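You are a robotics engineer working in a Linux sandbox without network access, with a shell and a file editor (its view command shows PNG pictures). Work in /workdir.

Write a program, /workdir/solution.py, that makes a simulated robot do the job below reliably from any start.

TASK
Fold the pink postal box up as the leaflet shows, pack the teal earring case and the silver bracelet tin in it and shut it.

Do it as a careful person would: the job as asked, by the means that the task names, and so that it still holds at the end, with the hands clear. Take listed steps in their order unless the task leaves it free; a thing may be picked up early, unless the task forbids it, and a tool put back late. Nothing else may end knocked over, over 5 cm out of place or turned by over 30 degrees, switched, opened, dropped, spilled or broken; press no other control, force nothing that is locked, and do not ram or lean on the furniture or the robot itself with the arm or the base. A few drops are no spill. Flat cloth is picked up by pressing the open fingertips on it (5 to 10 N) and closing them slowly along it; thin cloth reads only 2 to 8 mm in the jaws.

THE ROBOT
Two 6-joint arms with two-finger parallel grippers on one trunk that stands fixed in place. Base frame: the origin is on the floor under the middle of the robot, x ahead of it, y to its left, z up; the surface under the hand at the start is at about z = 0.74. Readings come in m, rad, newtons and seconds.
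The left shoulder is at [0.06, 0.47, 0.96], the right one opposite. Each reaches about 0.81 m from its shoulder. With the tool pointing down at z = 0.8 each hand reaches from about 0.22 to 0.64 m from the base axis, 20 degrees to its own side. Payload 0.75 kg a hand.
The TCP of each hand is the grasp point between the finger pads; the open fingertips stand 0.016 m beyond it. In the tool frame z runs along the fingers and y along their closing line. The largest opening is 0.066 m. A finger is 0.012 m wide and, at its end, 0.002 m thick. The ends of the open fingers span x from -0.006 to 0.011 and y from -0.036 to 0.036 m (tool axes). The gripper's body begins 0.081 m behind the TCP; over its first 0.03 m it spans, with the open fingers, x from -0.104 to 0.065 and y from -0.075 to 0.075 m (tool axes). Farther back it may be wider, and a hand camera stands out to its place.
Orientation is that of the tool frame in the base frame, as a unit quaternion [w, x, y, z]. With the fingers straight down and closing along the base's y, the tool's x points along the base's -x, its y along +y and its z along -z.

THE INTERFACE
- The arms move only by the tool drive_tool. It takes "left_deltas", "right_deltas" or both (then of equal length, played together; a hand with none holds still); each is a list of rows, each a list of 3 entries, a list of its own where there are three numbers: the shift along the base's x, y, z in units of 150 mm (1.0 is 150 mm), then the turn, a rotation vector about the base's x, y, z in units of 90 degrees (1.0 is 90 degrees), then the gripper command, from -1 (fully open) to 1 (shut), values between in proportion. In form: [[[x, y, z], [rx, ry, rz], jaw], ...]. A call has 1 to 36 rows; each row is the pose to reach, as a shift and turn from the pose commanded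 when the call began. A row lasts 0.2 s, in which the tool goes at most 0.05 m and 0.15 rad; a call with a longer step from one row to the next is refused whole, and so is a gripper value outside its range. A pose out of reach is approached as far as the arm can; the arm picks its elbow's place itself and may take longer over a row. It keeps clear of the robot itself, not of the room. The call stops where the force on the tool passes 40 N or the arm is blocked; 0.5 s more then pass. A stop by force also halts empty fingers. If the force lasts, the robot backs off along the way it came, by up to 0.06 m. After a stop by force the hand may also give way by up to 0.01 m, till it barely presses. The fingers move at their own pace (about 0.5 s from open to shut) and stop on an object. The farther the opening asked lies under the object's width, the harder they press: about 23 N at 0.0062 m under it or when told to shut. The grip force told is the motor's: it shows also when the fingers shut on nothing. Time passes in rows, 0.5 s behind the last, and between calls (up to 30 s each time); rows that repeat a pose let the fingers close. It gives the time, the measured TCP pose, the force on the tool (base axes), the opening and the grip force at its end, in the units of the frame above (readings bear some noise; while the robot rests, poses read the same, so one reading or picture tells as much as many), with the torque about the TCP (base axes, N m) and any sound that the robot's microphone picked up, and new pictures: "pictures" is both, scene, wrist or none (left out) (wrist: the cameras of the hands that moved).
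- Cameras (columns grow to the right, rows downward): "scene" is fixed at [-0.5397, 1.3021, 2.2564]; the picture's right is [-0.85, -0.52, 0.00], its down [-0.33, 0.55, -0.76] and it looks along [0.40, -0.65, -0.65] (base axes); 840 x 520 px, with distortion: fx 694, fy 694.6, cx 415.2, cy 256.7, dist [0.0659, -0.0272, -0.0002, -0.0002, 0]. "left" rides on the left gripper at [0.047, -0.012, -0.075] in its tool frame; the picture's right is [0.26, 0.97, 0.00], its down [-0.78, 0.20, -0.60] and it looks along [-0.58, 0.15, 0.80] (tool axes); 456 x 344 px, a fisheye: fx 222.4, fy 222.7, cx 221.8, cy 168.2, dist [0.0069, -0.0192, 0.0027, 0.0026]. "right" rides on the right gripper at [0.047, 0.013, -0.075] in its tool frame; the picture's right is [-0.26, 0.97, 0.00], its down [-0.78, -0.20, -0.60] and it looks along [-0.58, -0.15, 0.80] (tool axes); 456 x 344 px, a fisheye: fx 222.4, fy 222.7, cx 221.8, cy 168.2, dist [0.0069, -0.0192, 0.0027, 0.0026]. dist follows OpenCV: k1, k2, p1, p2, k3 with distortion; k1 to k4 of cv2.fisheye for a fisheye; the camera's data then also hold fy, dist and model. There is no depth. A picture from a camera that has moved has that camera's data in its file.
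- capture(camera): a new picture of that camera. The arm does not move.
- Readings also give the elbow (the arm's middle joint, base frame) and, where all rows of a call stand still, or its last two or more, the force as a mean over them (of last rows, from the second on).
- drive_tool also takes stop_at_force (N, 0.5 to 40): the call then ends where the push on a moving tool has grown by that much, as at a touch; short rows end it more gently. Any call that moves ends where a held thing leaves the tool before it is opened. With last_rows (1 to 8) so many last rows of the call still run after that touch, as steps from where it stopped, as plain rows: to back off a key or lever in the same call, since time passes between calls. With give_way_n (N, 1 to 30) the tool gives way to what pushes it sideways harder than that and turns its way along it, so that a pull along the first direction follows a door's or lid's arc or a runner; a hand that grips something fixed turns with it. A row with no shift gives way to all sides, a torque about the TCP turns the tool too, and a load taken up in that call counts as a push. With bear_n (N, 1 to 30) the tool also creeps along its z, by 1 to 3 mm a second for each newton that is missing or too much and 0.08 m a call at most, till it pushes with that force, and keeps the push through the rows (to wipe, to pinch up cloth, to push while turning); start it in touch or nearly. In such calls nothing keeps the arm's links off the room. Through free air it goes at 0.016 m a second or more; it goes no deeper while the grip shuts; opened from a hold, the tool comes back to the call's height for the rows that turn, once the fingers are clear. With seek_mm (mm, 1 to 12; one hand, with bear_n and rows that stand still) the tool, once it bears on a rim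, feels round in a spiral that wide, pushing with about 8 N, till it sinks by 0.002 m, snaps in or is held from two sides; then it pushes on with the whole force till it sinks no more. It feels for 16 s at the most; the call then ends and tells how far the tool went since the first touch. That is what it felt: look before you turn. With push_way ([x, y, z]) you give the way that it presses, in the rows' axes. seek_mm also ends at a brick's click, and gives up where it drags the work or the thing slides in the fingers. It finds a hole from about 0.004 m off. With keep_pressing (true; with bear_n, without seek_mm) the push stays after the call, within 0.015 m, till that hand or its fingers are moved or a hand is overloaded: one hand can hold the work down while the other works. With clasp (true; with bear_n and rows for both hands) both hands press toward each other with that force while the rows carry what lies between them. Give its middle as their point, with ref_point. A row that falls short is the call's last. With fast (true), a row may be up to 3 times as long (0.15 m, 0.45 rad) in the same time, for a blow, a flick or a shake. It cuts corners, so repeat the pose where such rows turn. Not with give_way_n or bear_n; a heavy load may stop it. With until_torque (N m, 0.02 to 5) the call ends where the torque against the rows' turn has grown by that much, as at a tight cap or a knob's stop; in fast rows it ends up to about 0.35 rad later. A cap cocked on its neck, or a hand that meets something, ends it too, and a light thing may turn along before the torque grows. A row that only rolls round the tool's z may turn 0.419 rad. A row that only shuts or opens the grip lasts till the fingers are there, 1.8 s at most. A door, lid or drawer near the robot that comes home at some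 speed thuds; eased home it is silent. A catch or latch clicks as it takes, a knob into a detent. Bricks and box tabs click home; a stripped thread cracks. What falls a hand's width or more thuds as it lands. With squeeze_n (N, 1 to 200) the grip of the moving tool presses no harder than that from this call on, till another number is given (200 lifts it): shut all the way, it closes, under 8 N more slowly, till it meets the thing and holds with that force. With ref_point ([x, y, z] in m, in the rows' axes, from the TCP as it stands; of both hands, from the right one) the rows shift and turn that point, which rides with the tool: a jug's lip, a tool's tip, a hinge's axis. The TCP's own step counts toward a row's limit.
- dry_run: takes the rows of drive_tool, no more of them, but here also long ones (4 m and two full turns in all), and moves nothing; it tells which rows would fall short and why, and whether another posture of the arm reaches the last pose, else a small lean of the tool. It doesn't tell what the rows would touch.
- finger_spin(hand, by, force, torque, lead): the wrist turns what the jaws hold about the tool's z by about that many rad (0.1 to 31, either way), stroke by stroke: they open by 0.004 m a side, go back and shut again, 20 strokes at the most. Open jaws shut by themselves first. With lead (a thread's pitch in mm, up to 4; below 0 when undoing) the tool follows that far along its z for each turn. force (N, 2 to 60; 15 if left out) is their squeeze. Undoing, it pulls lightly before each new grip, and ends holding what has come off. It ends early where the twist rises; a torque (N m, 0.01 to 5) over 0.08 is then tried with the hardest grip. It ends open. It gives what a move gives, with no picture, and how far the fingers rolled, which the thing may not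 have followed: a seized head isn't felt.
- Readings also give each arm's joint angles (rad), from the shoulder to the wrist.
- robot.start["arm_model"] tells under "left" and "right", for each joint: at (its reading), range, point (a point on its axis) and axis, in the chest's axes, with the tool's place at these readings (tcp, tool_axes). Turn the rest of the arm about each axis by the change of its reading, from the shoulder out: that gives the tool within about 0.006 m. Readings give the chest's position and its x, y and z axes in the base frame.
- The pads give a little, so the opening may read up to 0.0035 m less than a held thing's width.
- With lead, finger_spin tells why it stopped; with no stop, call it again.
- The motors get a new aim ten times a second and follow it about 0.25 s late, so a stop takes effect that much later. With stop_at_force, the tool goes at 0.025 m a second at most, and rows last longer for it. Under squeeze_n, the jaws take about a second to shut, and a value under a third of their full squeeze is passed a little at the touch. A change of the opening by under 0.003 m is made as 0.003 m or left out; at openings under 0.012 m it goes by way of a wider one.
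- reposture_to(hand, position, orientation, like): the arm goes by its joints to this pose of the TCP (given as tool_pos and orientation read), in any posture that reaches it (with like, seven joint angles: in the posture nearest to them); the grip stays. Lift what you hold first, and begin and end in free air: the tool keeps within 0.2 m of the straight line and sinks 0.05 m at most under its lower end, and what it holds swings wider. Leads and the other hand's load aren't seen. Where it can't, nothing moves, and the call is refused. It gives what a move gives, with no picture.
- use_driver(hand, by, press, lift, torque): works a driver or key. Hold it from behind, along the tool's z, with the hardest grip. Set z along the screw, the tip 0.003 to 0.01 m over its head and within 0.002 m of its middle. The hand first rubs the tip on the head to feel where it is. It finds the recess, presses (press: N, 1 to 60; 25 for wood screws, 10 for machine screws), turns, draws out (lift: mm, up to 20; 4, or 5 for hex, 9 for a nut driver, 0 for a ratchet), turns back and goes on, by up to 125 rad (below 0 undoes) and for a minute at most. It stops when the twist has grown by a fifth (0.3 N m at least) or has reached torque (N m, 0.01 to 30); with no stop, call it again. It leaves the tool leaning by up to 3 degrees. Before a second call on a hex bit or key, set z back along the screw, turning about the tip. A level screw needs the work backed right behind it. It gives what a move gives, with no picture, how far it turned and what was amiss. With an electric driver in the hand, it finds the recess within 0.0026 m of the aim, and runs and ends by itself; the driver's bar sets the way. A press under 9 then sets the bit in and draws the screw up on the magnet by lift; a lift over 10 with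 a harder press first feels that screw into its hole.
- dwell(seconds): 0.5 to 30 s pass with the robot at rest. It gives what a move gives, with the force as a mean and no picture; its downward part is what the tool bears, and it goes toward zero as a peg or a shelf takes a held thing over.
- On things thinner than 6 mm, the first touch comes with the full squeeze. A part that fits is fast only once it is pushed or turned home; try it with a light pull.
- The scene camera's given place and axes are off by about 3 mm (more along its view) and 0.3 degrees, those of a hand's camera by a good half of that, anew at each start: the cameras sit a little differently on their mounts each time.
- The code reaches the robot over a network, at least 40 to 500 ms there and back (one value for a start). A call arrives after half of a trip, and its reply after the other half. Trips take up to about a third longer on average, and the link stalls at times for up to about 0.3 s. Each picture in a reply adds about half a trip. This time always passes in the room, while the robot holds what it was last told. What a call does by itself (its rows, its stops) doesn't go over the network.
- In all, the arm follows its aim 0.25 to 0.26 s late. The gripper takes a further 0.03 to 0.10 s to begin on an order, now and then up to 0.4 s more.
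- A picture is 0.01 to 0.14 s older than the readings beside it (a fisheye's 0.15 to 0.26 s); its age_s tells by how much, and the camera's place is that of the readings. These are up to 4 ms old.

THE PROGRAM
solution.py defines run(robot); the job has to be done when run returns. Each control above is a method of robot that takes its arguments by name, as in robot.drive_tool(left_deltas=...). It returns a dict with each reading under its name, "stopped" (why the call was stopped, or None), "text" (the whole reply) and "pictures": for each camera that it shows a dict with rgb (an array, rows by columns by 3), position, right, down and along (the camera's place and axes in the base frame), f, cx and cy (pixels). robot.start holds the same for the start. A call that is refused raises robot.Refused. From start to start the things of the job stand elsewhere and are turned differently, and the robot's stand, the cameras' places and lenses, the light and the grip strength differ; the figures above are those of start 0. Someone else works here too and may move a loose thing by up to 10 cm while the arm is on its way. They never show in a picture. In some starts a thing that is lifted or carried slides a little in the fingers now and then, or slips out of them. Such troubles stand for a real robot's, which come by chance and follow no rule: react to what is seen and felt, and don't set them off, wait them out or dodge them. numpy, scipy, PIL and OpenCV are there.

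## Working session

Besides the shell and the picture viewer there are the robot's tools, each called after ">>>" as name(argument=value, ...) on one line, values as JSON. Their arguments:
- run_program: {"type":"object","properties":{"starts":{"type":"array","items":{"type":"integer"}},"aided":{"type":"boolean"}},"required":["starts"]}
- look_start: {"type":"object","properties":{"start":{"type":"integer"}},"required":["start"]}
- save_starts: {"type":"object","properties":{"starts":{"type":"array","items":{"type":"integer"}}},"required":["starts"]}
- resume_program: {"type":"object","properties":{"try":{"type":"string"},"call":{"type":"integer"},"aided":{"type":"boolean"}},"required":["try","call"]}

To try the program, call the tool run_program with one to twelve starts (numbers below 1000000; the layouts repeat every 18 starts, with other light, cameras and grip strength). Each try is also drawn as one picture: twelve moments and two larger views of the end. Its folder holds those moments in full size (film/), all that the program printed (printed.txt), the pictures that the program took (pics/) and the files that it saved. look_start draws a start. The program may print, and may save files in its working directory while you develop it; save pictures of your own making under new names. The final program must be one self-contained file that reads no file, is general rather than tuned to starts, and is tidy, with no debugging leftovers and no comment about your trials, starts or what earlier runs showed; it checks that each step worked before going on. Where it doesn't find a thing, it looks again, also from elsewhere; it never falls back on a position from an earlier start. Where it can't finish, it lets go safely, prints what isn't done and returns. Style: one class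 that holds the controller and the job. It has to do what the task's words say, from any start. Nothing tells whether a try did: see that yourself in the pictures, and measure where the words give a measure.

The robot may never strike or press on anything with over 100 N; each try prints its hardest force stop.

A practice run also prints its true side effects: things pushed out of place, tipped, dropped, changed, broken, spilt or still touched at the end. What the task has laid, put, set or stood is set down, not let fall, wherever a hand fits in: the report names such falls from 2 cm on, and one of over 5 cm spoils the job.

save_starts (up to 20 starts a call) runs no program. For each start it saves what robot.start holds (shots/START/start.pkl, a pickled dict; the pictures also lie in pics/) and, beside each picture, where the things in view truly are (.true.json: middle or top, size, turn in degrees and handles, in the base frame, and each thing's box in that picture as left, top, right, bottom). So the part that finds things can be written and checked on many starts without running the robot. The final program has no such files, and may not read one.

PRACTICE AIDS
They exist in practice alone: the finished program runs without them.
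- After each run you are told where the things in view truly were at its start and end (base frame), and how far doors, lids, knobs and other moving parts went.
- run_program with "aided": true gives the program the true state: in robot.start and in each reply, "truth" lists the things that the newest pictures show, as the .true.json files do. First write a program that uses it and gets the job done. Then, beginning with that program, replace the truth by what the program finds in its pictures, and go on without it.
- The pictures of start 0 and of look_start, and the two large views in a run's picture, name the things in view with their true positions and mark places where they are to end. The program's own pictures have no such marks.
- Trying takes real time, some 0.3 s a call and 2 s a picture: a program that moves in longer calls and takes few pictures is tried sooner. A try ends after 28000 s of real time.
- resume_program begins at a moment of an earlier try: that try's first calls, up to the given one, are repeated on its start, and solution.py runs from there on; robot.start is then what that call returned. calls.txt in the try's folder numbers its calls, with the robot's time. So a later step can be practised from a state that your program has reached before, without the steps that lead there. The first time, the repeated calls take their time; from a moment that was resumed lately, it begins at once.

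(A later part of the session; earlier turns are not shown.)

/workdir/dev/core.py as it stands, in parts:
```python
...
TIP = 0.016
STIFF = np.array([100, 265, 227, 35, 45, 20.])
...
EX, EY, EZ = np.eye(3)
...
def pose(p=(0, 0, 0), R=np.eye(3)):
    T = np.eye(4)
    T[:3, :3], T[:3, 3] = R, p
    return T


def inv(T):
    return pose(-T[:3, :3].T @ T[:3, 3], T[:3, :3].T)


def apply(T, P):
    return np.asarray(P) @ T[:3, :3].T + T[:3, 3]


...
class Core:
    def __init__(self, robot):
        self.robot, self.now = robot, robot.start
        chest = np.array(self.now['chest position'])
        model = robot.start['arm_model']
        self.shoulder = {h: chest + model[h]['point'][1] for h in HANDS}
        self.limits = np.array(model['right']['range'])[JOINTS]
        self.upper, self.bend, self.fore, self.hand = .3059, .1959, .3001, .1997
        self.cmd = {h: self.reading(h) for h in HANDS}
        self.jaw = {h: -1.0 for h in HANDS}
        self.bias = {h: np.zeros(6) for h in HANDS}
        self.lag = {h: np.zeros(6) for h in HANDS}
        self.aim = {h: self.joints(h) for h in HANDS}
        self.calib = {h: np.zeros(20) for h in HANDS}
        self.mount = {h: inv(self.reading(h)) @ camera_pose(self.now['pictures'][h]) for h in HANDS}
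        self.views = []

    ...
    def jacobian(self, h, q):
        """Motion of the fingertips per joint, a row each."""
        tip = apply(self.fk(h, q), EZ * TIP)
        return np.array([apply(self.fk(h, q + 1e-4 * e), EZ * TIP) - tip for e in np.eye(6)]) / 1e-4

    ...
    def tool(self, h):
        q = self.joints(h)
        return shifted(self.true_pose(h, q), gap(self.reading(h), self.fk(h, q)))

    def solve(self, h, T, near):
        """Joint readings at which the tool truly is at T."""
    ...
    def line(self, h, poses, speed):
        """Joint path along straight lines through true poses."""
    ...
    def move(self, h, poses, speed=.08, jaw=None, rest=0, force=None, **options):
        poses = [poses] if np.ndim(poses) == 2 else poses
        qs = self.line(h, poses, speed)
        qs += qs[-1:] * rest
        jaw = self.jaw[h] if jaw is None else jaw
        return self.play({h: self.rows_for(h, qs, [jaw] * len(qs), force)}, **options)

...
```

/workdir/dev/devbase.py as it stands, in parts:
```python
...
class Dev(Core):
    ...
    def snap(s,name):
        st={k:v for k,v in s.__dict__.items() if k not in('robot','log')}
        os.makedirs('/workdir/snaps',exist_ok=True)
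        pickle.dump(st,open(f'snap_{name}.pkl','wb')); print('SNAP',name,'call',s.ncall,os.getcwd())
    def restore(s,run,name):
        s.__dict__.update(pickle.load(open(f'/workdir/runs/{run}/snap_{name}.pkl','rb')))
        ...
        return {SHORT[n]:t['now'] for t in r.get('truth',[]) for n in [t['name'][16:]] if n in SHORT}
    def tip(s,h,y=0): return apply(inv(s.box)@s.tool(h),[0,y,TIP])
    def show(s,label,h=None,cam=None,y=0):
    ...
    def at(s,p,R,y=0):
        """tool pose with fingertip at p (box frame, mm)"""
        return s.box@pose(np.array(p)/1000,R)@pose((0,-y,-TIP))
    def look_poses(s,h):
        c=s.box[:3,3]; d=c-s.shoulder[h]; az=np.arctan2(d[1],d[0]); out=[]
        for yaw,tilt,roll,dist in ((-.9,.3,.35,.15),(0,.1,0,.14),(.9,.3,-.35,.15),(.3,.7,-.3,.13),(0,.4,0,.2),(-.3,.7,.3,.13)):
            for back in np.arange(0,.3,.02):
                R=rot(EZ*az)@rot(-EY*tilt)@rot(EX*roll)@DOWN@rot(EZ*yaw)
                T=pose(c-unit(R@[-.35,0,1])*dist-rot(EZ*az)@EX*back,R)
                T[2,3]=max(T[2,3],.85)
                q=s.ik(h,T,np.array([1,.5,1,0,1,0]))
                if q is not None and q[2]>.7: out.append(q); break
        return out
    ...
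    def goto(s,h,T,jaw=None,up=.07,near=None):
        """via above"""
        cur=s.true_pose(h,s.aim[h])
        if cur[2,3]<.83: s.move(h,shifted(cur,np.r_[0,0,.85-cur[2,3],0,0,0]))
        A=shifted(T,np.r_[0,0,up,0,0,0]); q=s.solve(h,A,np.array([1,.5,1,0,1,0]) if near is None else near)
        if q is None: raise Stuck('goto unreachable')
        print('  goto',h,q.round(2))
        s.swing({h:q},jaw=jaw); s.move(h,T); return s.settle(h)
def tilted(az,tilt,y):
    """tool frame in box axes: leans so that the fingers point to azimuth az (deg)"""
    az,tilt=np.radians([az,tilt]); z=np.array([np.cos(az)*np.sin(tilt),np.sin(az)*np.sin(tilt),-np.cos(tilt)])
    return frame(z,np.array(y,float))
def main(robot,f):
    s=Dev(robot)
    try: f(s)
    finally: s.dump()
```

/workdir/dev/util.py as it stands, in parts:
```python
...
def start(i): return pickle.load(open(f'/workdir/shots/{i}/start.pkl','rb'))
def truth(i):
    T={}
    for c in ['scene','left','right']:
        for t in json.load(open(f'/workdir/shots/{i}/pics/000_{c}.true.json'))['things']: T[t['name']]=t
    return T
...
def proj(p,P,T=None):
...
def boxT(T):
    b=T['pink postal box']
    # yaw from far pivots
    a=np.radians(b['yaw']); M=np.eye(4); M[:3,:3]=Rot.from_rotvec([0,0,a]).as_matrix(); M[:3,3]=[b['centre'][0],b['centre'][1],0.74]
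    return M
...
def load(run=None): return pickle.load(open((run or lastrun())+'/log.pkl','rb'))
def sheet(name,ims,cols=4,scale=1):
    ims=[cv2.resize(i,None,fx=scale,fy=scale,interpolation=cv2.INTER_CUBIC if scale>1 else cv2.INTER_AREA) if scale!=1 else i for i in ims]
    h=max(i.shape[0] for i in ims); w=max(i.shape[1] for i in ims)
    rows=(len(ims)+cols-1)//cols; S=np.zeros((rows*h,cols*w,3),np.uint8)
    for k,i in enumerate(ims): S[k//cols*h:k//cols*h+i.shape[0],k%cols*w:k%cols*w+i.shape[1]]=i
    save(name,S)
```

View /workdir/pics/leaf2.png

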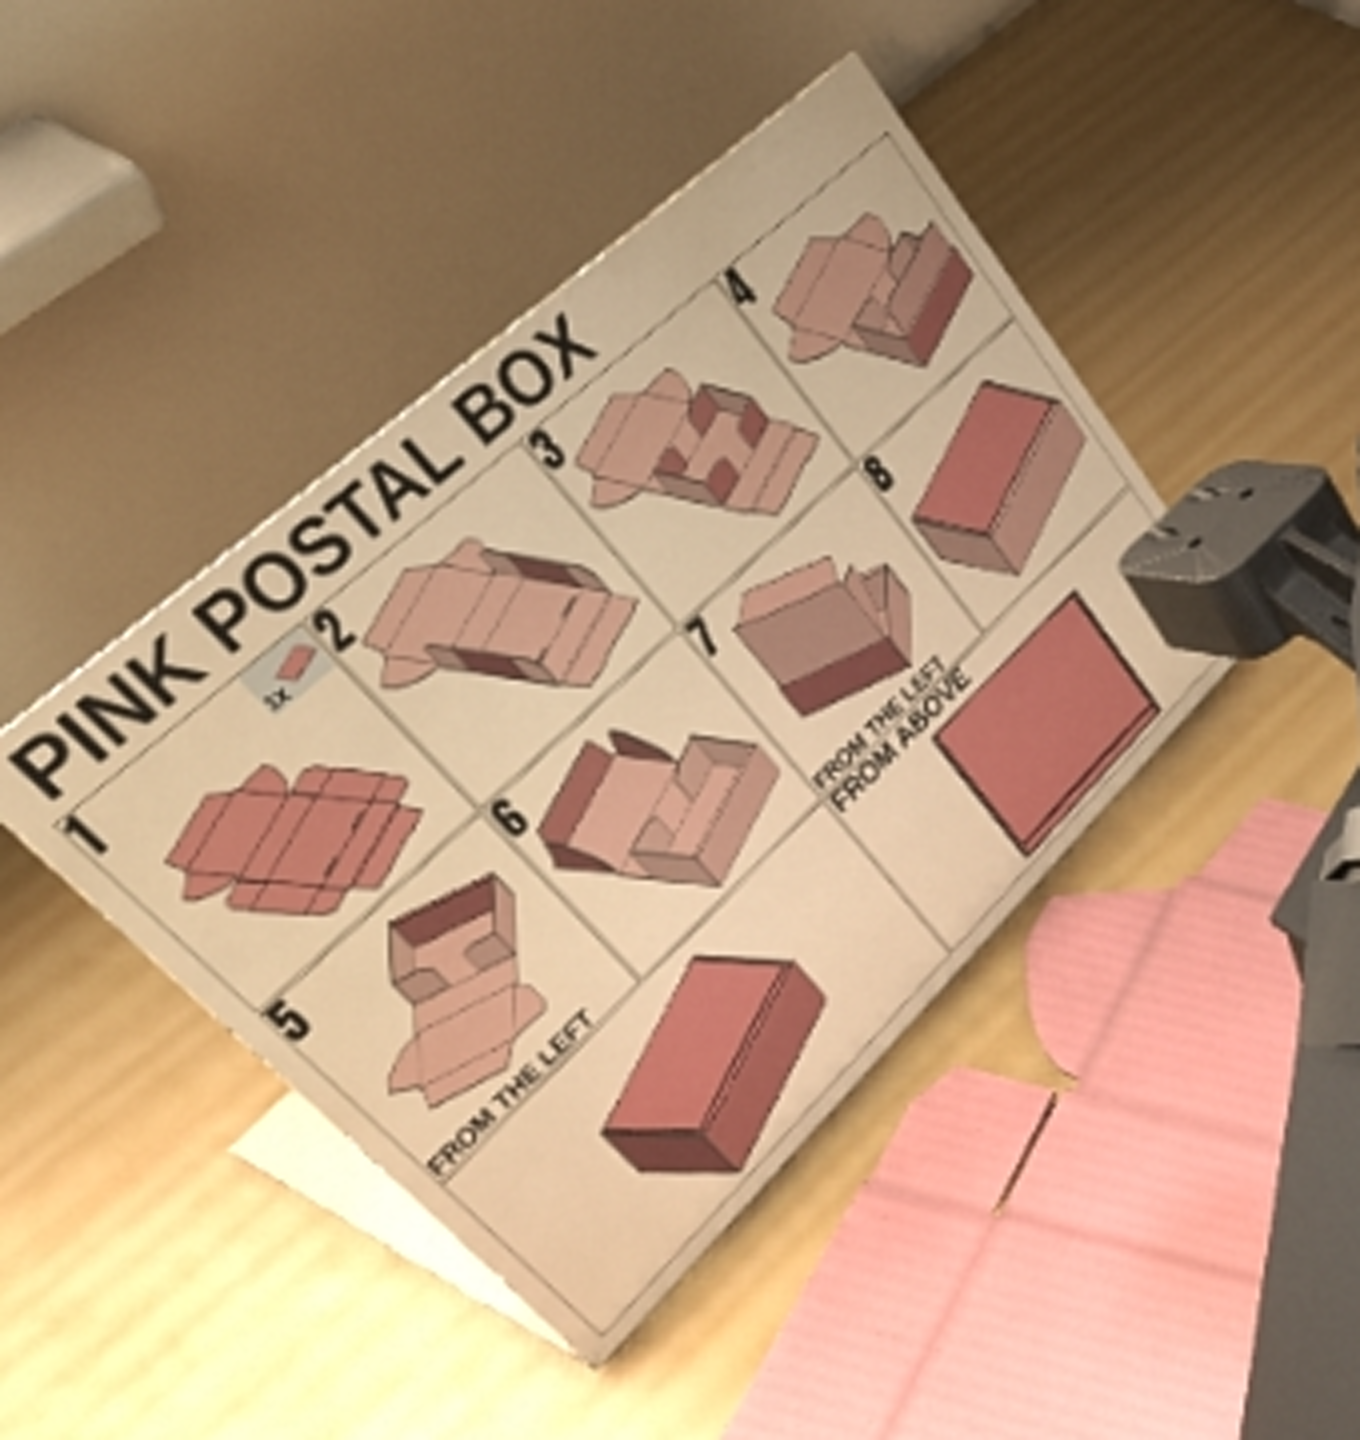

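View /workdir/pics/a.png

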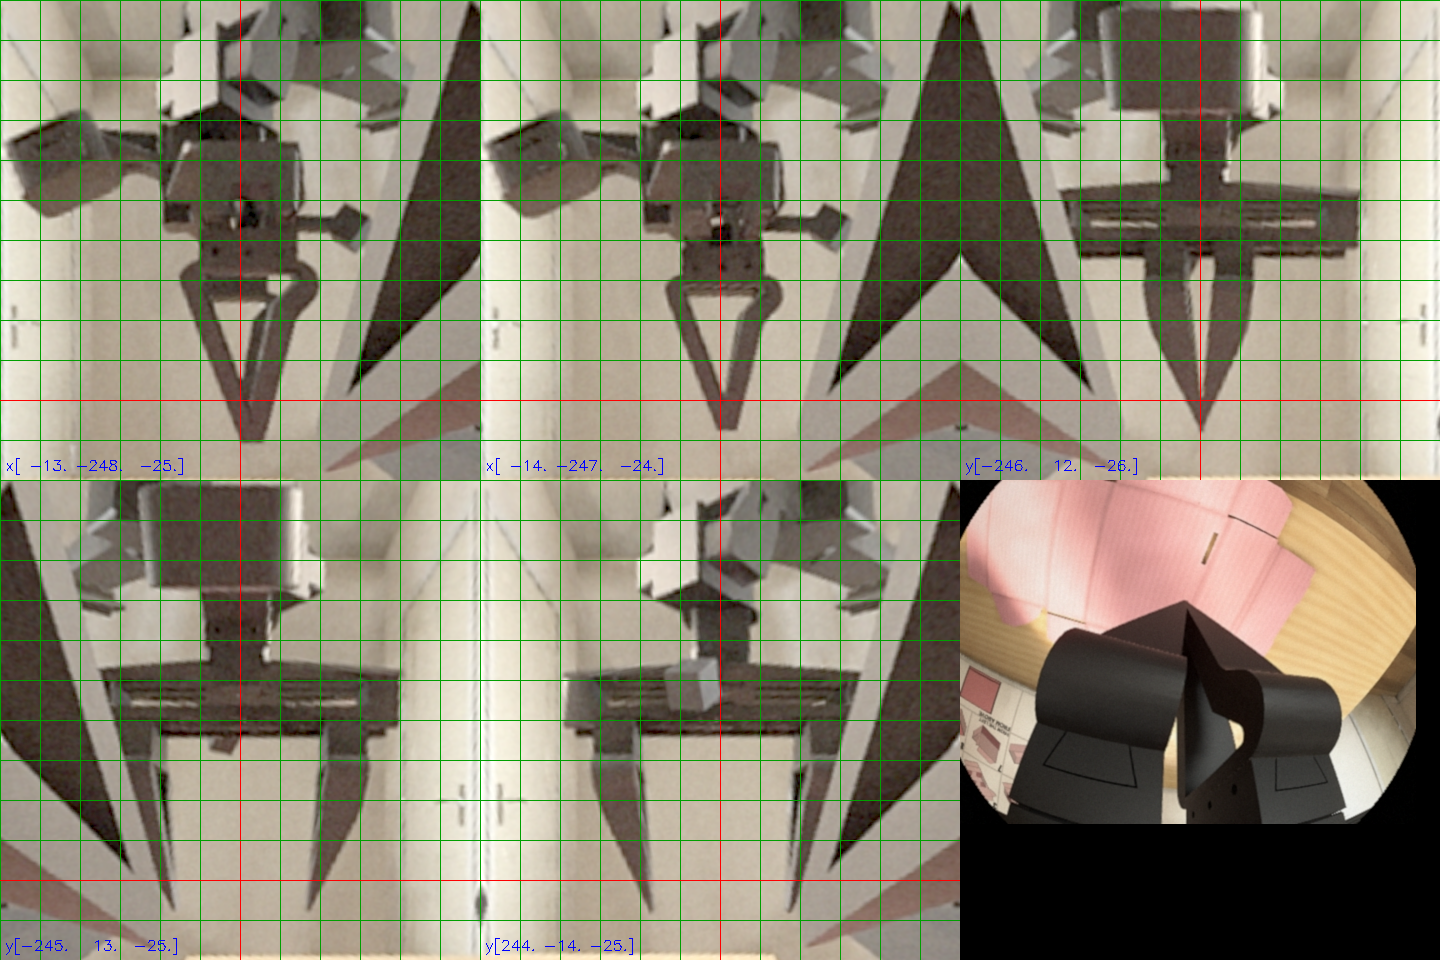

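View /workdir/pics/rect.png

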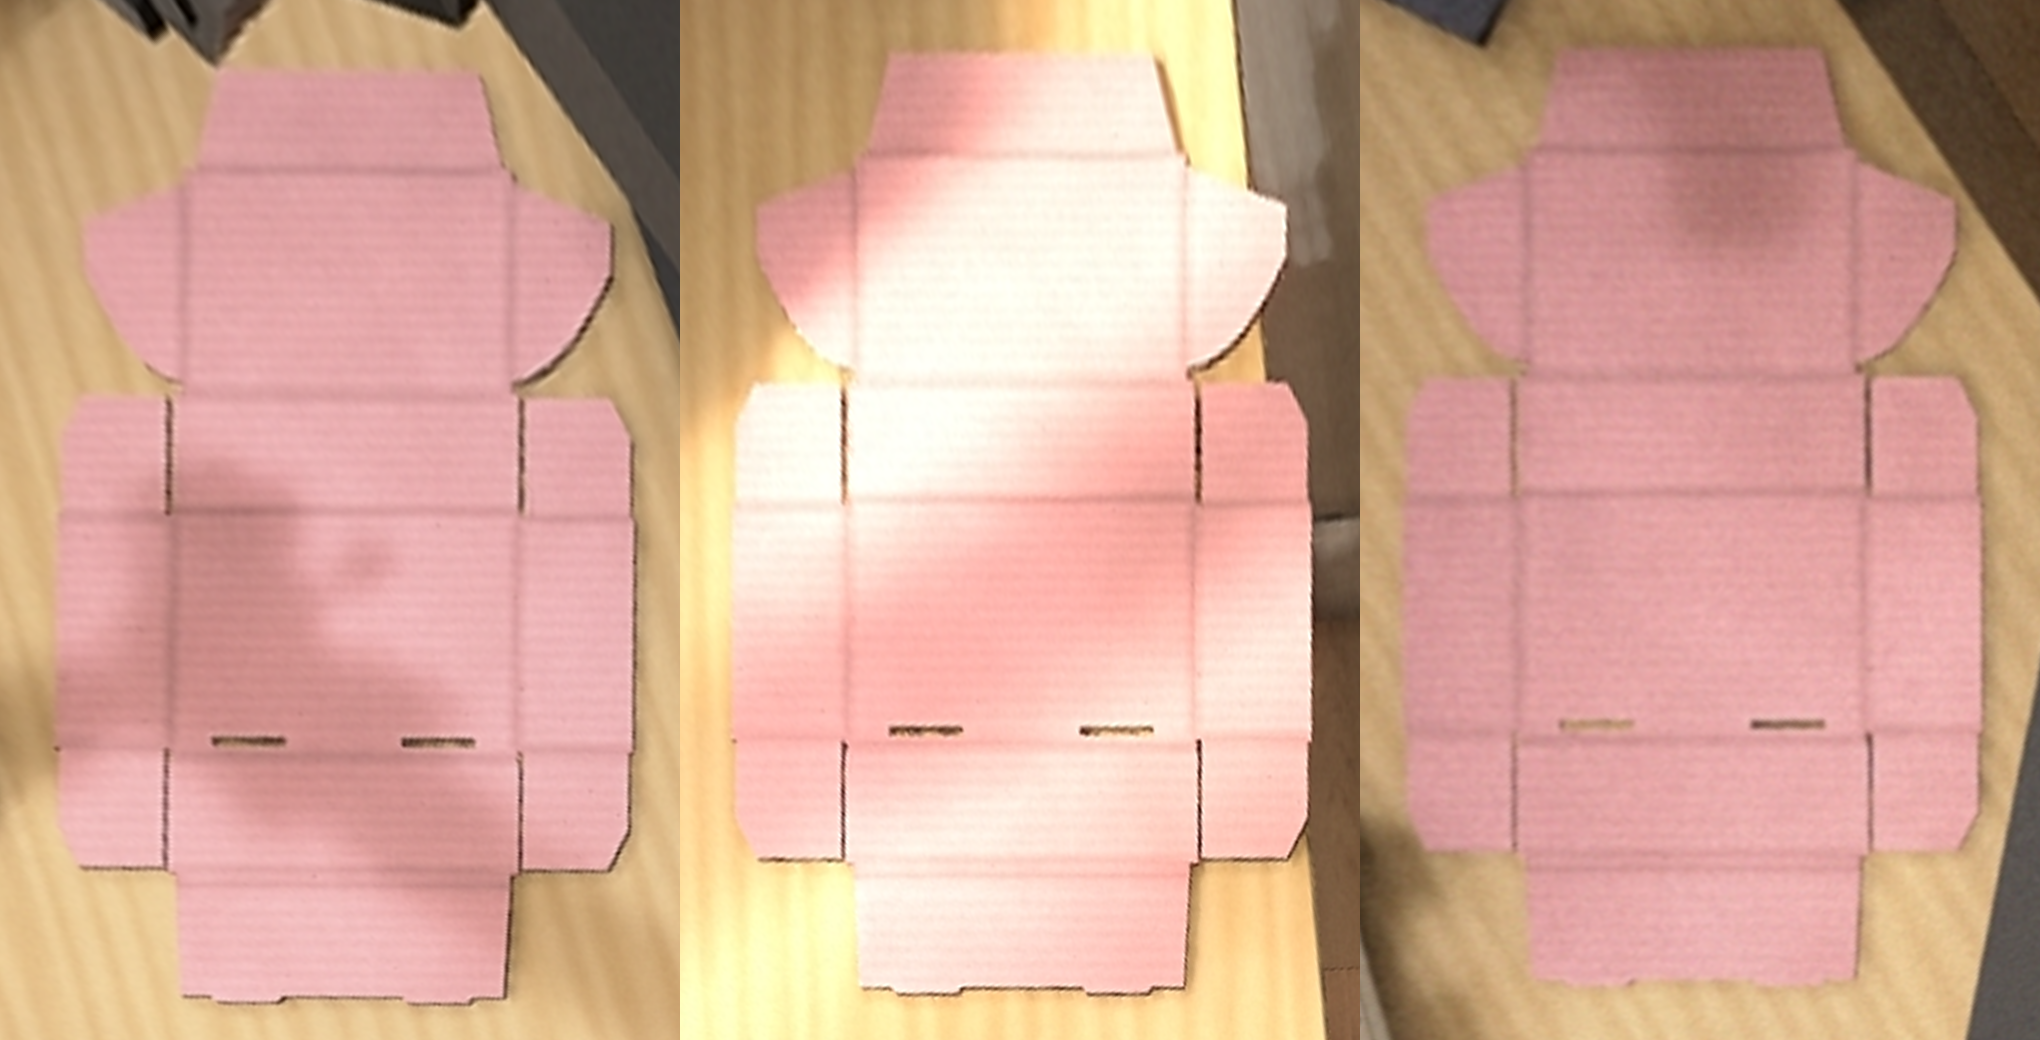

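```bash
cd /workdir/dev; cat > t1.py <<'E'
from util import *
ims=[]
for i in range(18):
    s=start(i); T=truth(i); p=s['pictures']['scene']
    X,Y=np.meshgrid(np.arange(.95,-.05,-.0033),np.arange(.7,-.7,-.0033),indexing='ij')
    P=np.stack([X,Y,np.full_like(X,.74)],-1); uv=proj(p,P).astype(np.float32)
    im=cv2.remap(p['rgb'],uv[...,0],uv[...,1],cv2.INTER_LINEAR)
    px=lambda x,y:(int((.7-y)/.0033),int((.95-x)/.0033))
    for y in(.47,-.47): cv2.circle(im,px(.06,y),int(.6/.0033),(0,255,0),1)
    cv2.line(im,px(.18,.6),px(.18,-.6),(0,255,255),1)
    b=T['pink postal box']; M=boxT(T)
    import fit0
    H=np.vstack([fit0.HALF,fit0.HALF[::-1]*[-1,1]]); Q=H@M[:2,:2].T+M[:2,3]
    cv2.polylines(im,[np.array([px(*q) for q in Q])],True,(255,0,0),1)
    cv2.putText(im,f"{i} {b['centre'][:2]} {b['yaw']}",(2,14),0,.5,(0,0,255),1)
    ims.append(im)
sheet('lay',ims,cols=5)
E
python3 t1.py
```

```text
(no output)
```

View /workdir/pics/lay.png

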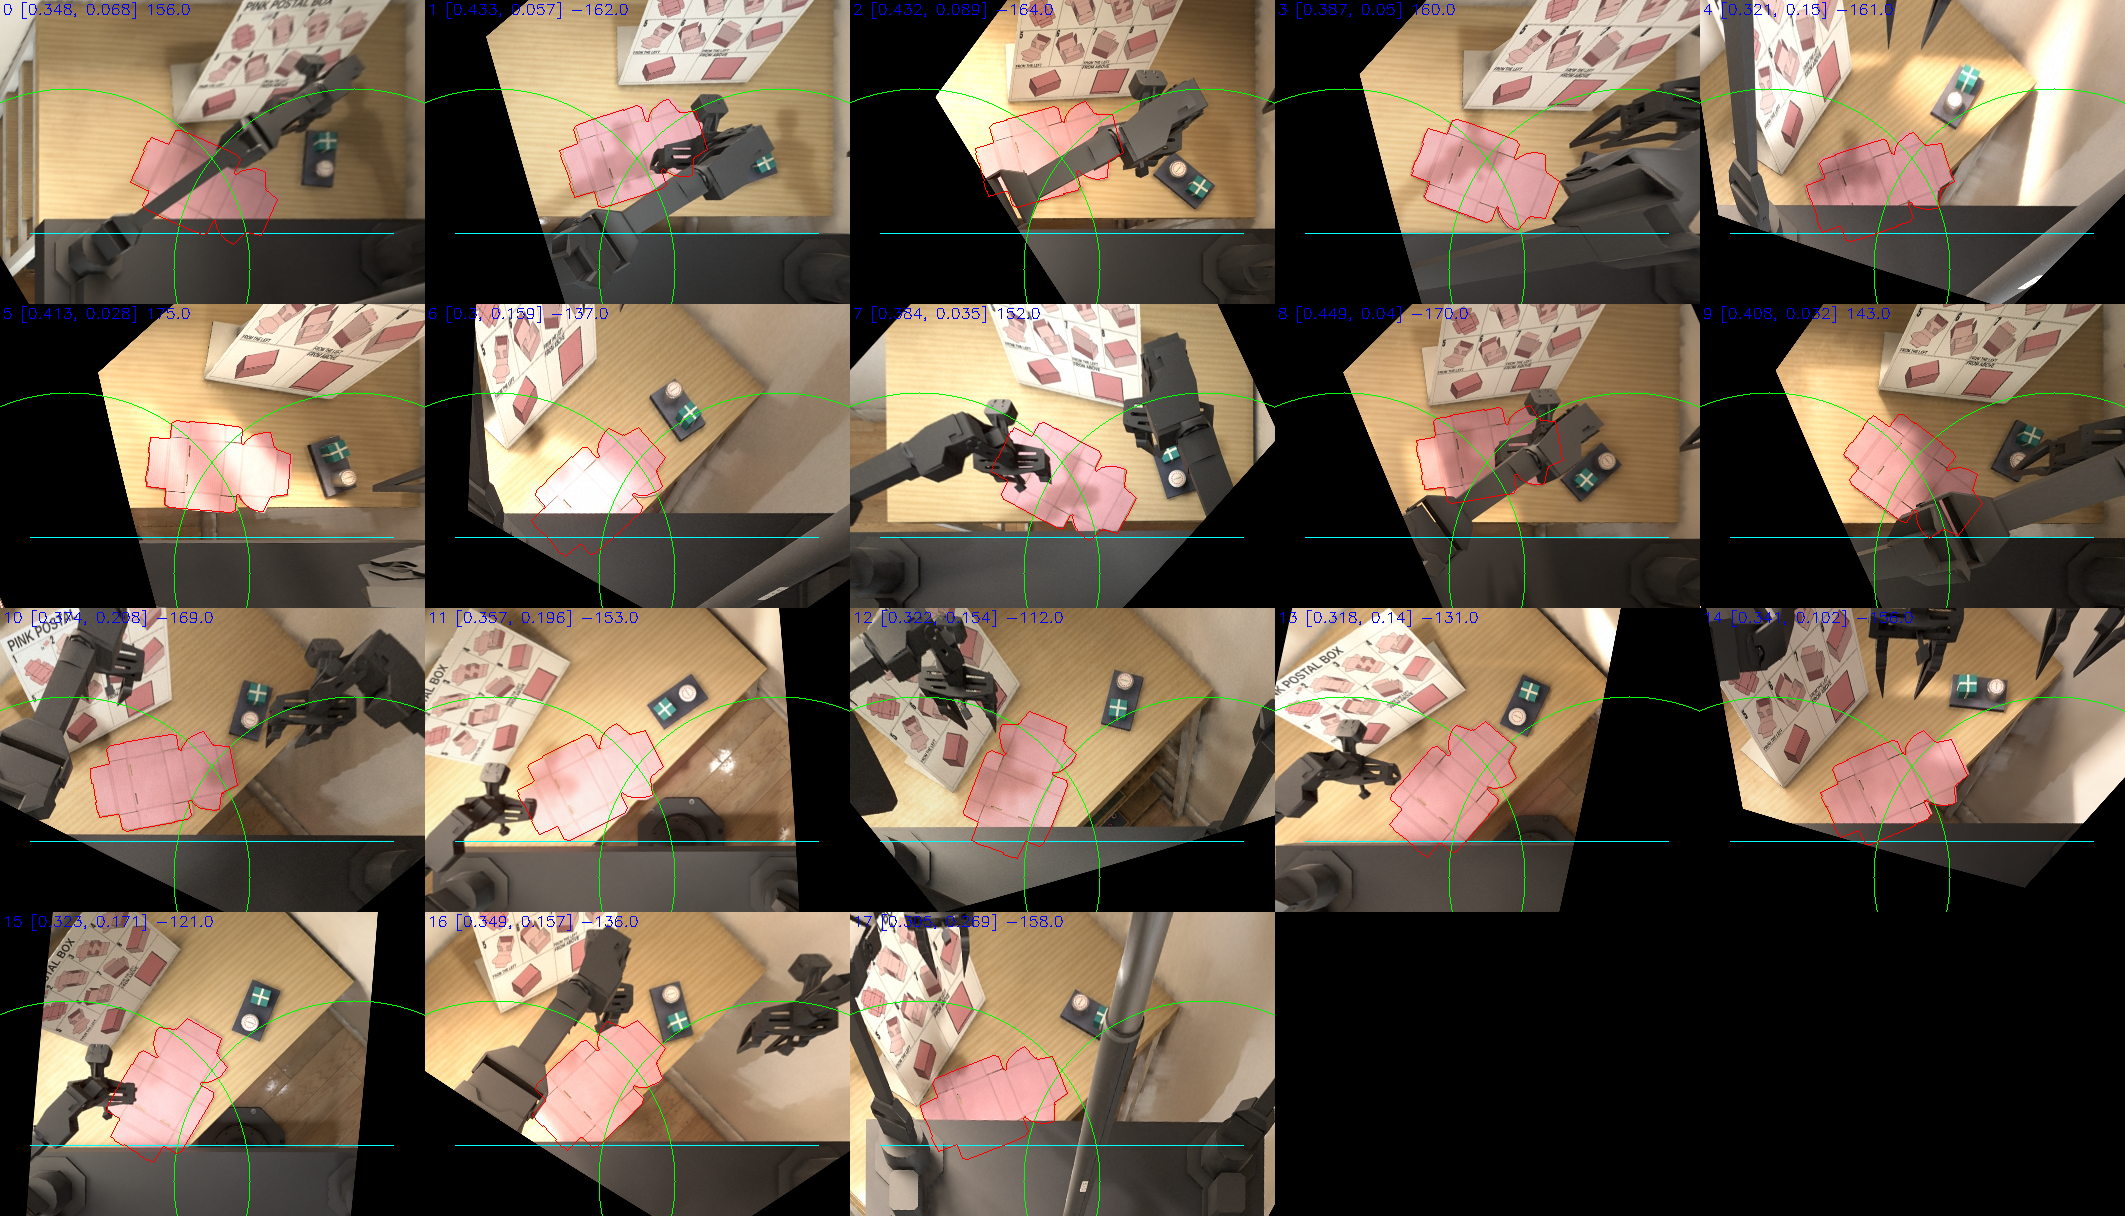

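```bash
cd /workdir; python3 - <<'E'
import re
s=open('dev/devbase.py').read()
s=s.replace('''    def tip(s,h,y=0): return apply(inv(s.box)@s.tool(h),[0,y,TIP])''','''    def tip(s,h,y=0): return apply(inv(s.box)@s.tool(h),[.0045,y,TIP])''')
s=s.replace("@pose((0,-y,-TIP))","@pose((-.0045,-y,-TIP))")
s=s.replace("    def look_poses(s,h):",'''    def press(s,h,p,R,f=10,jaw=1,y=0):
        z=p[2]+5.5*abs(R[2,0])+2*abs(R[2,1])
        s.goto(h,s.at((p[0],p[1],z+8),R,y),jaw=jaw)
        s.move(h,s.at((p[0],p[1],z),R,y),speed=.03)
        s.move(h,s.at((p[0],p[1],z-.5),R,y),force=-EZ*f,rest=2)
    def look_poses(s,h):''')
open('dev/devbase.py','w').write(s)
E
cat > solution.py <<'E'
import sys; sys.path.insert(0,'/workdir/dev')
from devbase import *
def job(s):
    s.restore('006_start3','cal')
    s.press('left',(0,150,3),tilted(70,35,[1,0,0]),12); s.show('hold','left','scene')
    R=tilted(-90,35,[0,-1,0]); h='right'
    for y in ([0,-1,0],[0,1,0]):
        print(s.solve(h,s.at((0,295,2),tilted(-90,35,y)),np.array([1,.5,1,0,1,0])))
    s.press(h,(0,295,0),R,2); s.show('down',h,'scene')
    s.snap('a')
    s.move(h,s.at((0,279,1),R),speed=.02,force=-EZ*2,rest=2); s.show('push',h,'scene')
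    for a in (10,20,30,45,60,75,90,105,120):
        r=46 if a<25 else 40
        s.move(h,s.at((0,232.8+r*np.cos(np.radians(a)),1.5+r*np.sin(np.radians(a))),R),speed=.03,rest=1); s.show(f'a{a}',h,'scene')
    s.move(h,s.at((0,290,70),R)); s.show('off',h,'scene')
def run(robot): main(robot,job)
E
```

```text
(no output)
```

>>> resume_program(try="006_start3", call=42, aided=true)

```text
start 3: the program ran to its end; ended at 139 s after 38 calls; force stops 1, the hardest at 42 N; side effects: none; picture: runs/012_start3/film.png
truly, at the start (base frame, m): pink postal box middle [0.387, 0.05, 0.741], turned 160.0 degrees; teal earring case middle [0.391, -0.354, 0.757], turned 170.0 degrees; pink postal box inside top [0.387, 0.048, 0.743], turned 160.0 degrees; silver bracelet tin middle [0.366, -0.441, 0.757], turned 164.0 degrees; pink postal box back wall middle [0.356, -0.035, 0.741], turned to -0.0 degrees (shut 90.0, open 0.0); grey order pad middle [0.378, -0.398, 0.744], turned 164.0 degrees; pink postal box right side middle [0.279, 0.09, 0.741], turned to -0.0 degrees (shut 90.0, open 0.0); pink postal box right back ear middle [0.248, 0.008, 0.741], turned to 0.0 degrees (shut 90.0, open 0.0); pink postal box front wall middle [0.419, 0.135, 0.741], turned to -0.0 degrees (shut 90.0, open 0.0); pink postal box left side middle [0.496, 0.01, 0.741], turned to -0.0 degrees (shut 90.0, open 0.0); pink postal box lid flap middle [0.298, -0.191, 0.741], turned to -0.0 degrees (shut 90.0, open 0.0); pink postal box lid middle [0.326, -0.115, 0.741], turned to -0.0 degrees (shut 90.0, open 0.0); pink postal box right front ear middle [0.309, 0.172, 0.741], turned to -0.0 degrees (shut 90.0, open 0.0); pink postal box left back ear middle [0.465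, -0.072, 0.741], turned to 0.0 degrees (shut 90.0, open 0.0); pink postal box wall top middle [0.43, 0.165, 0.741], turned to -0.0 degrees (shut 90.0, open 0.0); pink postal box left lid wing middle [0.421, -0.154, 0.741], turned to 0.0 degrees (shut 90.0, open 0.0)
truly, at the end (base frame, m): pink postal box middle [0.387, 0.05, 0.742], turned 160.0 degrees; teal earring case middle [0.391, -0.354, 0.757], turned 170.0 degrees; pink postal box inside top [0.387, 0.048, 0.743], turned 160.0 degrees; silver bracelet tin middle [0.366, -0.441, 0.757], turned 164.0 degrees; pink postal box lid middle [0.326, -0.115, 0.741], turned to 0.0 degrees (shut 90.0, open 0.0); pink postal box back wall middle [0.356, -0.035, 0.742], turned to -0.0 degrees (shut 90.0, open 0.0); pink postal box lid flap middle [0.298, -0.191, 0.742], turned to 0.0 degrees (shut 90.0, open 0.0); pink postal box left lid wing middle [0.421, -0.154, 0.742], turned to 0.1 degrees (shut 90.0, open 0.0); pink postal box right lid wing middle [0.229, -0.082, 0.742], turned to 0.1 degrees (shut 90.0, open 0.0); pink postal box left back ear middle [0.465, -0.072, 0.742], turned to 0.0 degrees (shut 90.0, open 0.0); pink postal box right back ear middle [0.248, 0.008, 0.742], turned to -0.0 degrees (shut 90.0, open 0.0); pink postal box left side middle [0.496, 0.01, 0.742], turned to 0.0 degrees (shut 90.0, open 0.0); pink postal box right side middle [0.279, 0.09, 0.742], turned to -0.0 degrees (shut 90.0, open 0.0); grey order pad middle [0.378, -0.398, 0.744], turned 164.0 degrees; pink postal box front wall middle [0.419, 0.135, 0.741], turned to 0.0 degrees (shut 90.0, open 0.0); pink postal box left front ear middle [0.526, 0.092, 0.742], turned to 0.0 degrees (shut 90.0, open 0.0)
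truly, parts that move: pink postal box back wall turns from 90 (shut) to 0 (open) degrees: -0 at the start, -0 to -0 on the way, -0 at the end; pink postal box right side turns from 90 (shut) to 0 (open) degrees: -0 at the start, -0 to -0 on the way, -0 at the end; pink postal box right back ear turns from 90 (shut) to 0 (open) degrees: 0 at the start, 0 to 0 on the way, -0 at the end; pink postal box front wall turns from 90 (shut) to 0 (open) degrees: -0 at the start, -0 to -0 on the way, 0 at the end; pink postal box left side turns from 90 (shut) to 0 (open) degrees: -0 at the start, -0 to -0 on the way, 0 at the end; pink postal box lid flap turns from 90 (shut) to 0 (open) degrees: -0 at the start, -0 to -0 on the way, 0 at the end; pink postal box lid turns from 90 (shut) to 0 (open) degrees: -0 at the start, -0 to -0 on the way, 0 at the end; pink postal box right front ear turns from 90 (shut) to 0 (open) degrees: -0 at the start, -0 to -0 on the way, -0 at the end
  goto left [0.93 1.02 0.78 0.62 1.22 1.9 ]
hold       #50 box 0,0,1 y0 t0  | l tip [ -1.3 149.5   3.5] F [ 7. -4. 13.] w 0.0
[ 0.6009  0.3978  2.5641 -0.844  -0.4507  1.8206]
[ 0.6338  0.3927  2.5825 -0.7839 -0.494  -1.352 ]
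  goto right [ 0.6   0.06  2.57  1.53  0.32 -0.49]
down       #58 box 0,0,2 y0 t0  | r tip [ -2.2 292.3   1.2] F [2. 8. 7.] w 0.0
SNAP a call 58 /workdir/runs/012_start3
STOP stopped in row 7 (right hand): the force on the tool passed its limit at 42 N (the readings are from after the stop); the commanded pose is now the measured one []
push       #60 box 0,0,2 y0 t0  | r tip [ -2.8 287.6   3.8] F [-0. -2.  3.] w 0.0
a10        #62 box 0,0,2 y0 t0  | r tip [ -2.2 276.   15.6] F [-0.  3. -5.] w 0.0
a20        #64 box 0,0,2 y0 t0  | r tip [ -1.9 273.9  23.8] F [ 0.  1. -4.] w 0.0
a30        #66 box 0,0,2 y0 t0  | r tip [ -3.4 264.7  28.1] F [-2.  0. -4.] w 0.0
a45        #68 box 0,0,2 y0 t0  | r tip [ -2.4 259.6  37.1] F [-1.  3. -4.] w 0.0
a60        #70 box 0,0,2 y0 t0  | r tip [ -3.1 249.7  43.7] F [-2. -0. -3.] w 0.0
a75        #72 box 0,0,2 y0 t0  | r tip [ -3.2 240.2  47.9] F [-1.  2. -3.] w 0.0
a90        #74 box 0,0,2 y0 t0  | r tip [ -2.6 231.3  45.5] F [1. 6. 2.] w 0.0
a105       #76 box 0,0,2 y0 t0  | r tip [ -2.7 220.5  44. ] F [2. 6. 1.] w 0.0
a120       #78 box 0,0,2 y0 t0  | r tip [ -2.4 211.   40.2] F [2. 6. 2.] w 0.0
off        #80 box 0,0,2 y0 t0  | r tip [ -1.3 288.2  77. ] F [-2. -5. -3.] w 0.0
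```

```bash
cd /workdir/dev; python3 - <<'E'
from util import *
L=load()
for n,k,r,x in L[14:19]:
    if n=='drive_tool': print(len(k.get('right_deltas',[])), r['text'][:1200]); print()
E
```

```text
2 t: 119.2
left_tool_pos: [0.3421, -0.0856, 0.7558]
left_orientation: [-0.273, -0.52, 0.802, -0.108]
left_contact_force: [-2.1, 3.6, 13.1]
left_torque: [-0.13, 0.14, 0.02]
left_grip_width: 0.0
left_gripper_force: 25.1
left_joint angles: [0.929, 1.157, 0.0, 0.771, 0.644, 1.105, 1.81]
left_elbow: [0.2391, 0.231, 1.0258]
right_tool_pos: [0.2847, -0.2378, 0.7521]
right_orientation: [0.048, 0.168, 0.943, 0.284]
right_contact_force: [-2.5, -2.7, 4.8]
right_torque: [-0.16, 0.05, -0.01]
right_grip_width: 0.0
right_gripper_force: 25.6
right_joint angles: [0.599, 0.398, 0.0, 2.555, 2.285, 0.447, -1.302]
right_elbow: [0.201, -0.3731, 1.2131]
right joints allow a turn about the tool's z of: [1.92, -1.745]
chest position: [-0.0002, -0.0001, 0.96]
chest axes: [[1.0, 0.0, 0.0001], [0.0, 1.0, 0.0], [-0.0001, 0.0, 1.0]]

3 t: 120.4
left_tool_pos: [0.3421, -0.0856, 0.7558]
left_orientation: [-0.274, -0.519, 0.803, -0.107]
left_contact_force: [-1.9, 3.3, 13.2]
left_mean force: [-1.79, 3.25, 12.48]
left_torque: [-0.08, 0.15, 0.02]
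left_grip_width: 0.0
left_gripper_force: 25.1
left_joint angles: [0.929, 1.157, 0.0, 0.771, 0.644, 1.105, 1.81]
left_elbow: [0.2391, 0.231, 1.0258]
right_tool_pos: [0.285, -0.2374, 0.7511]
right_orientation: [0.048, 0.166, 0.943, 0.285]
right_contact_force: [-4.4, -6.4, 7.4]
right_mean force: [-3.47, -4.57, 7.15]
right_torque: [0.1, -0.07, -0.01]
right_grip_width: 0.0
right_gripper_force: 25.7
right_joint angles: [0.6, 0.403, 0.0, 2.553, 2.293, 0.45, -1.314]
right_elbow: [0.202, -0.3729, 1.2121]
right joints allow a turn about the tool's z of: [1.92, -1.745]
chest position: [-0.0003, -0.0001, 0.96]
chest axes: [[1.0, 0.0, 0.0003], [0.0, 1.0, 0.0], [-0.0003, 0.0, 1.0]]

7 t: 122.6
left_tool_pos: [0.3416, -0.0849, 0.7566]
left_orientation: [-0.273, -0.518, 0.803, -0.106]
left_contact_force: [-6.6, 9.9, 1.6]
left_mean force: [-1.41, 1.94, 12.3]
left_torque: [-0.08, -0.05, -0.01]
left_grip_width: 0.0
left_gripper_force: 24.6
left_joint angles: [0.929, 1.155, 0.0, 0.77, 0.641, 1.11, 1.812]
left_elbow: [0.2391, 0.231, 1.0258]
right_tool_pos: [0.2871, -0.2332, 0.7538]
right_orientation: [0.052, 0.175, 0.943, 0.28]
right_contact_force: [0.9, 1.6, 3.3]
right_mean force: [-16.11, -24.22, 28.66]
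right_torque: [0.1, 0.04, -0.04]
right_grip_width: 0.0
right_gripper_force: 0.1
right_joint angles: [0.623, 0.391, 0.0, 2.543, 2.307, 0.419, -1.286]
right_elbow: [0.198, -0.3709, 1.2149]
right joints allow a turn about the tool's z of: [1.92, -1.745]
chest position: [-0.0001, -0.0001, 0.96]
chest axes: [[1.0, 0.0, 0.0], [0.0, 1.0, 0.0], [0.0, 0.0, 1.0]]
stops so far: 1, the hardest at 42 N
stopped in row 7 (right hand): the force on the tool passed its limit at 42 N (the readings are from after the stop); the commanded pose is now the measured one
```

View /workdir/runs/012_start3/film.png

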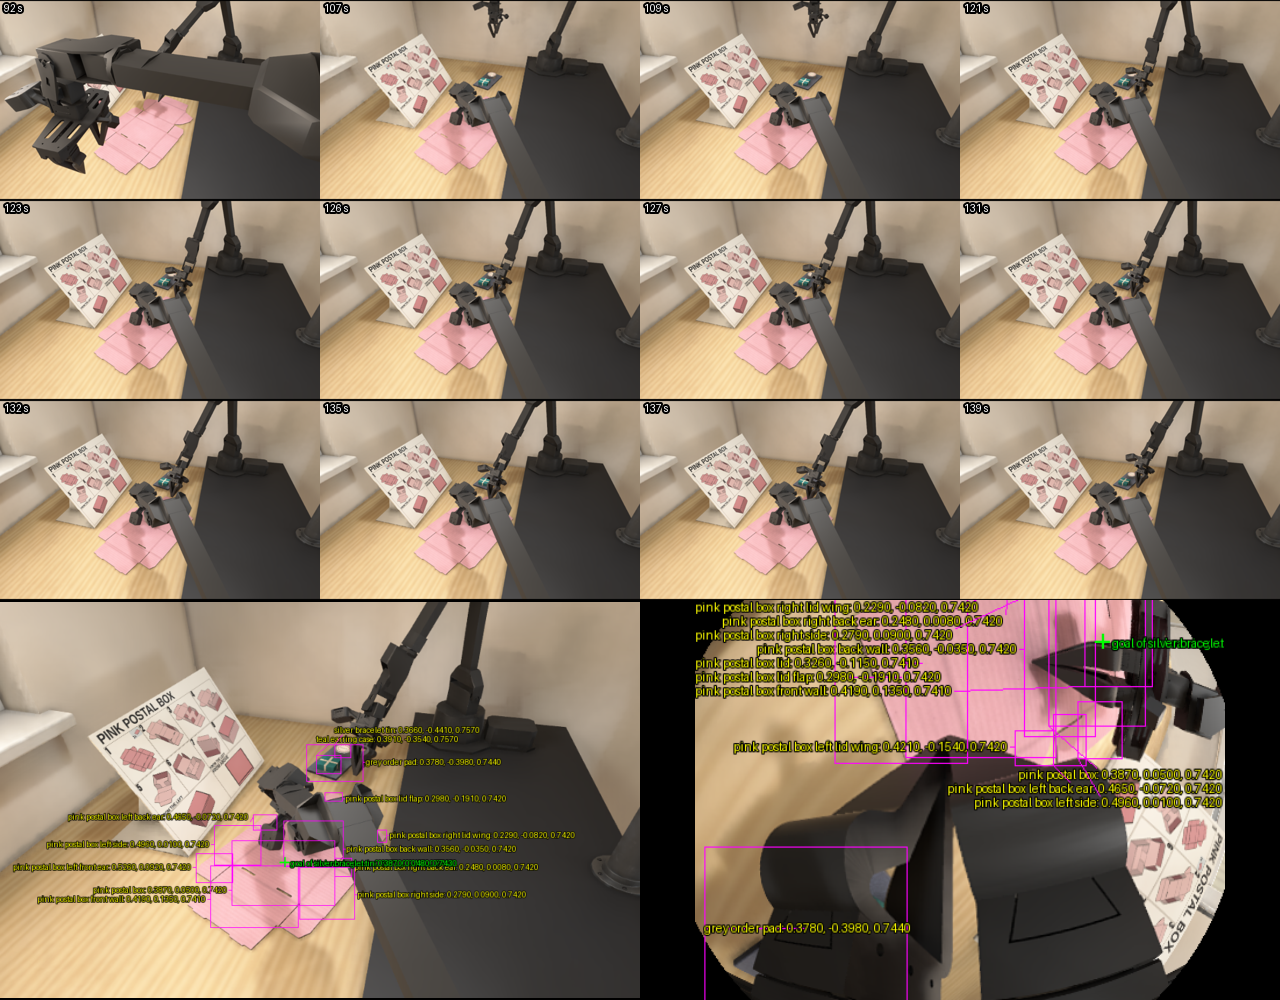

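```bash
cd /workdir
cat > solution.py <<'E'
import sys; sys.path.insert(0,'/workdir/dev')
from devbase import *
def job(s):
    s.restore('006_start3','cal')
    s.press('left',(0,140,3),tilted(70,35,[1,0,0]),12); s.show('hold','left','scene')
    s.snap('held')
    R=tilted(-90,12,[0,1,0]); h='right'; y=.033
    s.press(h,(0,288,0),R,1,jaw=-1,y=y); s.show('down',h,'scene',y)
    J=s.jacobian(h,s.aim[h]); C=J.T@(J/STIFF[:,None]); B=s.box[:3,:3]; print(B.T@C@B*1000)
    s.snap('a')
    s.move(h,s.at((0,283,1),R,y),speed=.02,force=B@[0,-4,-.5],rest=2); s.show('push',h,'scene',y)
    for a in (5,10,20,30,45,60,75,90,105,120):
        r=49 if a<25 else 40
        s.move(h,s.at((0,232.8+r*np.cos(np.radians(a)),1+r*np.sin(np.radians(a))),R,y),speed=.03,rest=1,force=B@[0,-4,0] if a<25 else None); s.show(f'a{a}',h,'scene',y)
    s.move(h,s.at((0,260,70),R,y)); s.show('off',h,'scene',y)
def run(robot): main(robot,job)
E
```

```text
(no output)
```

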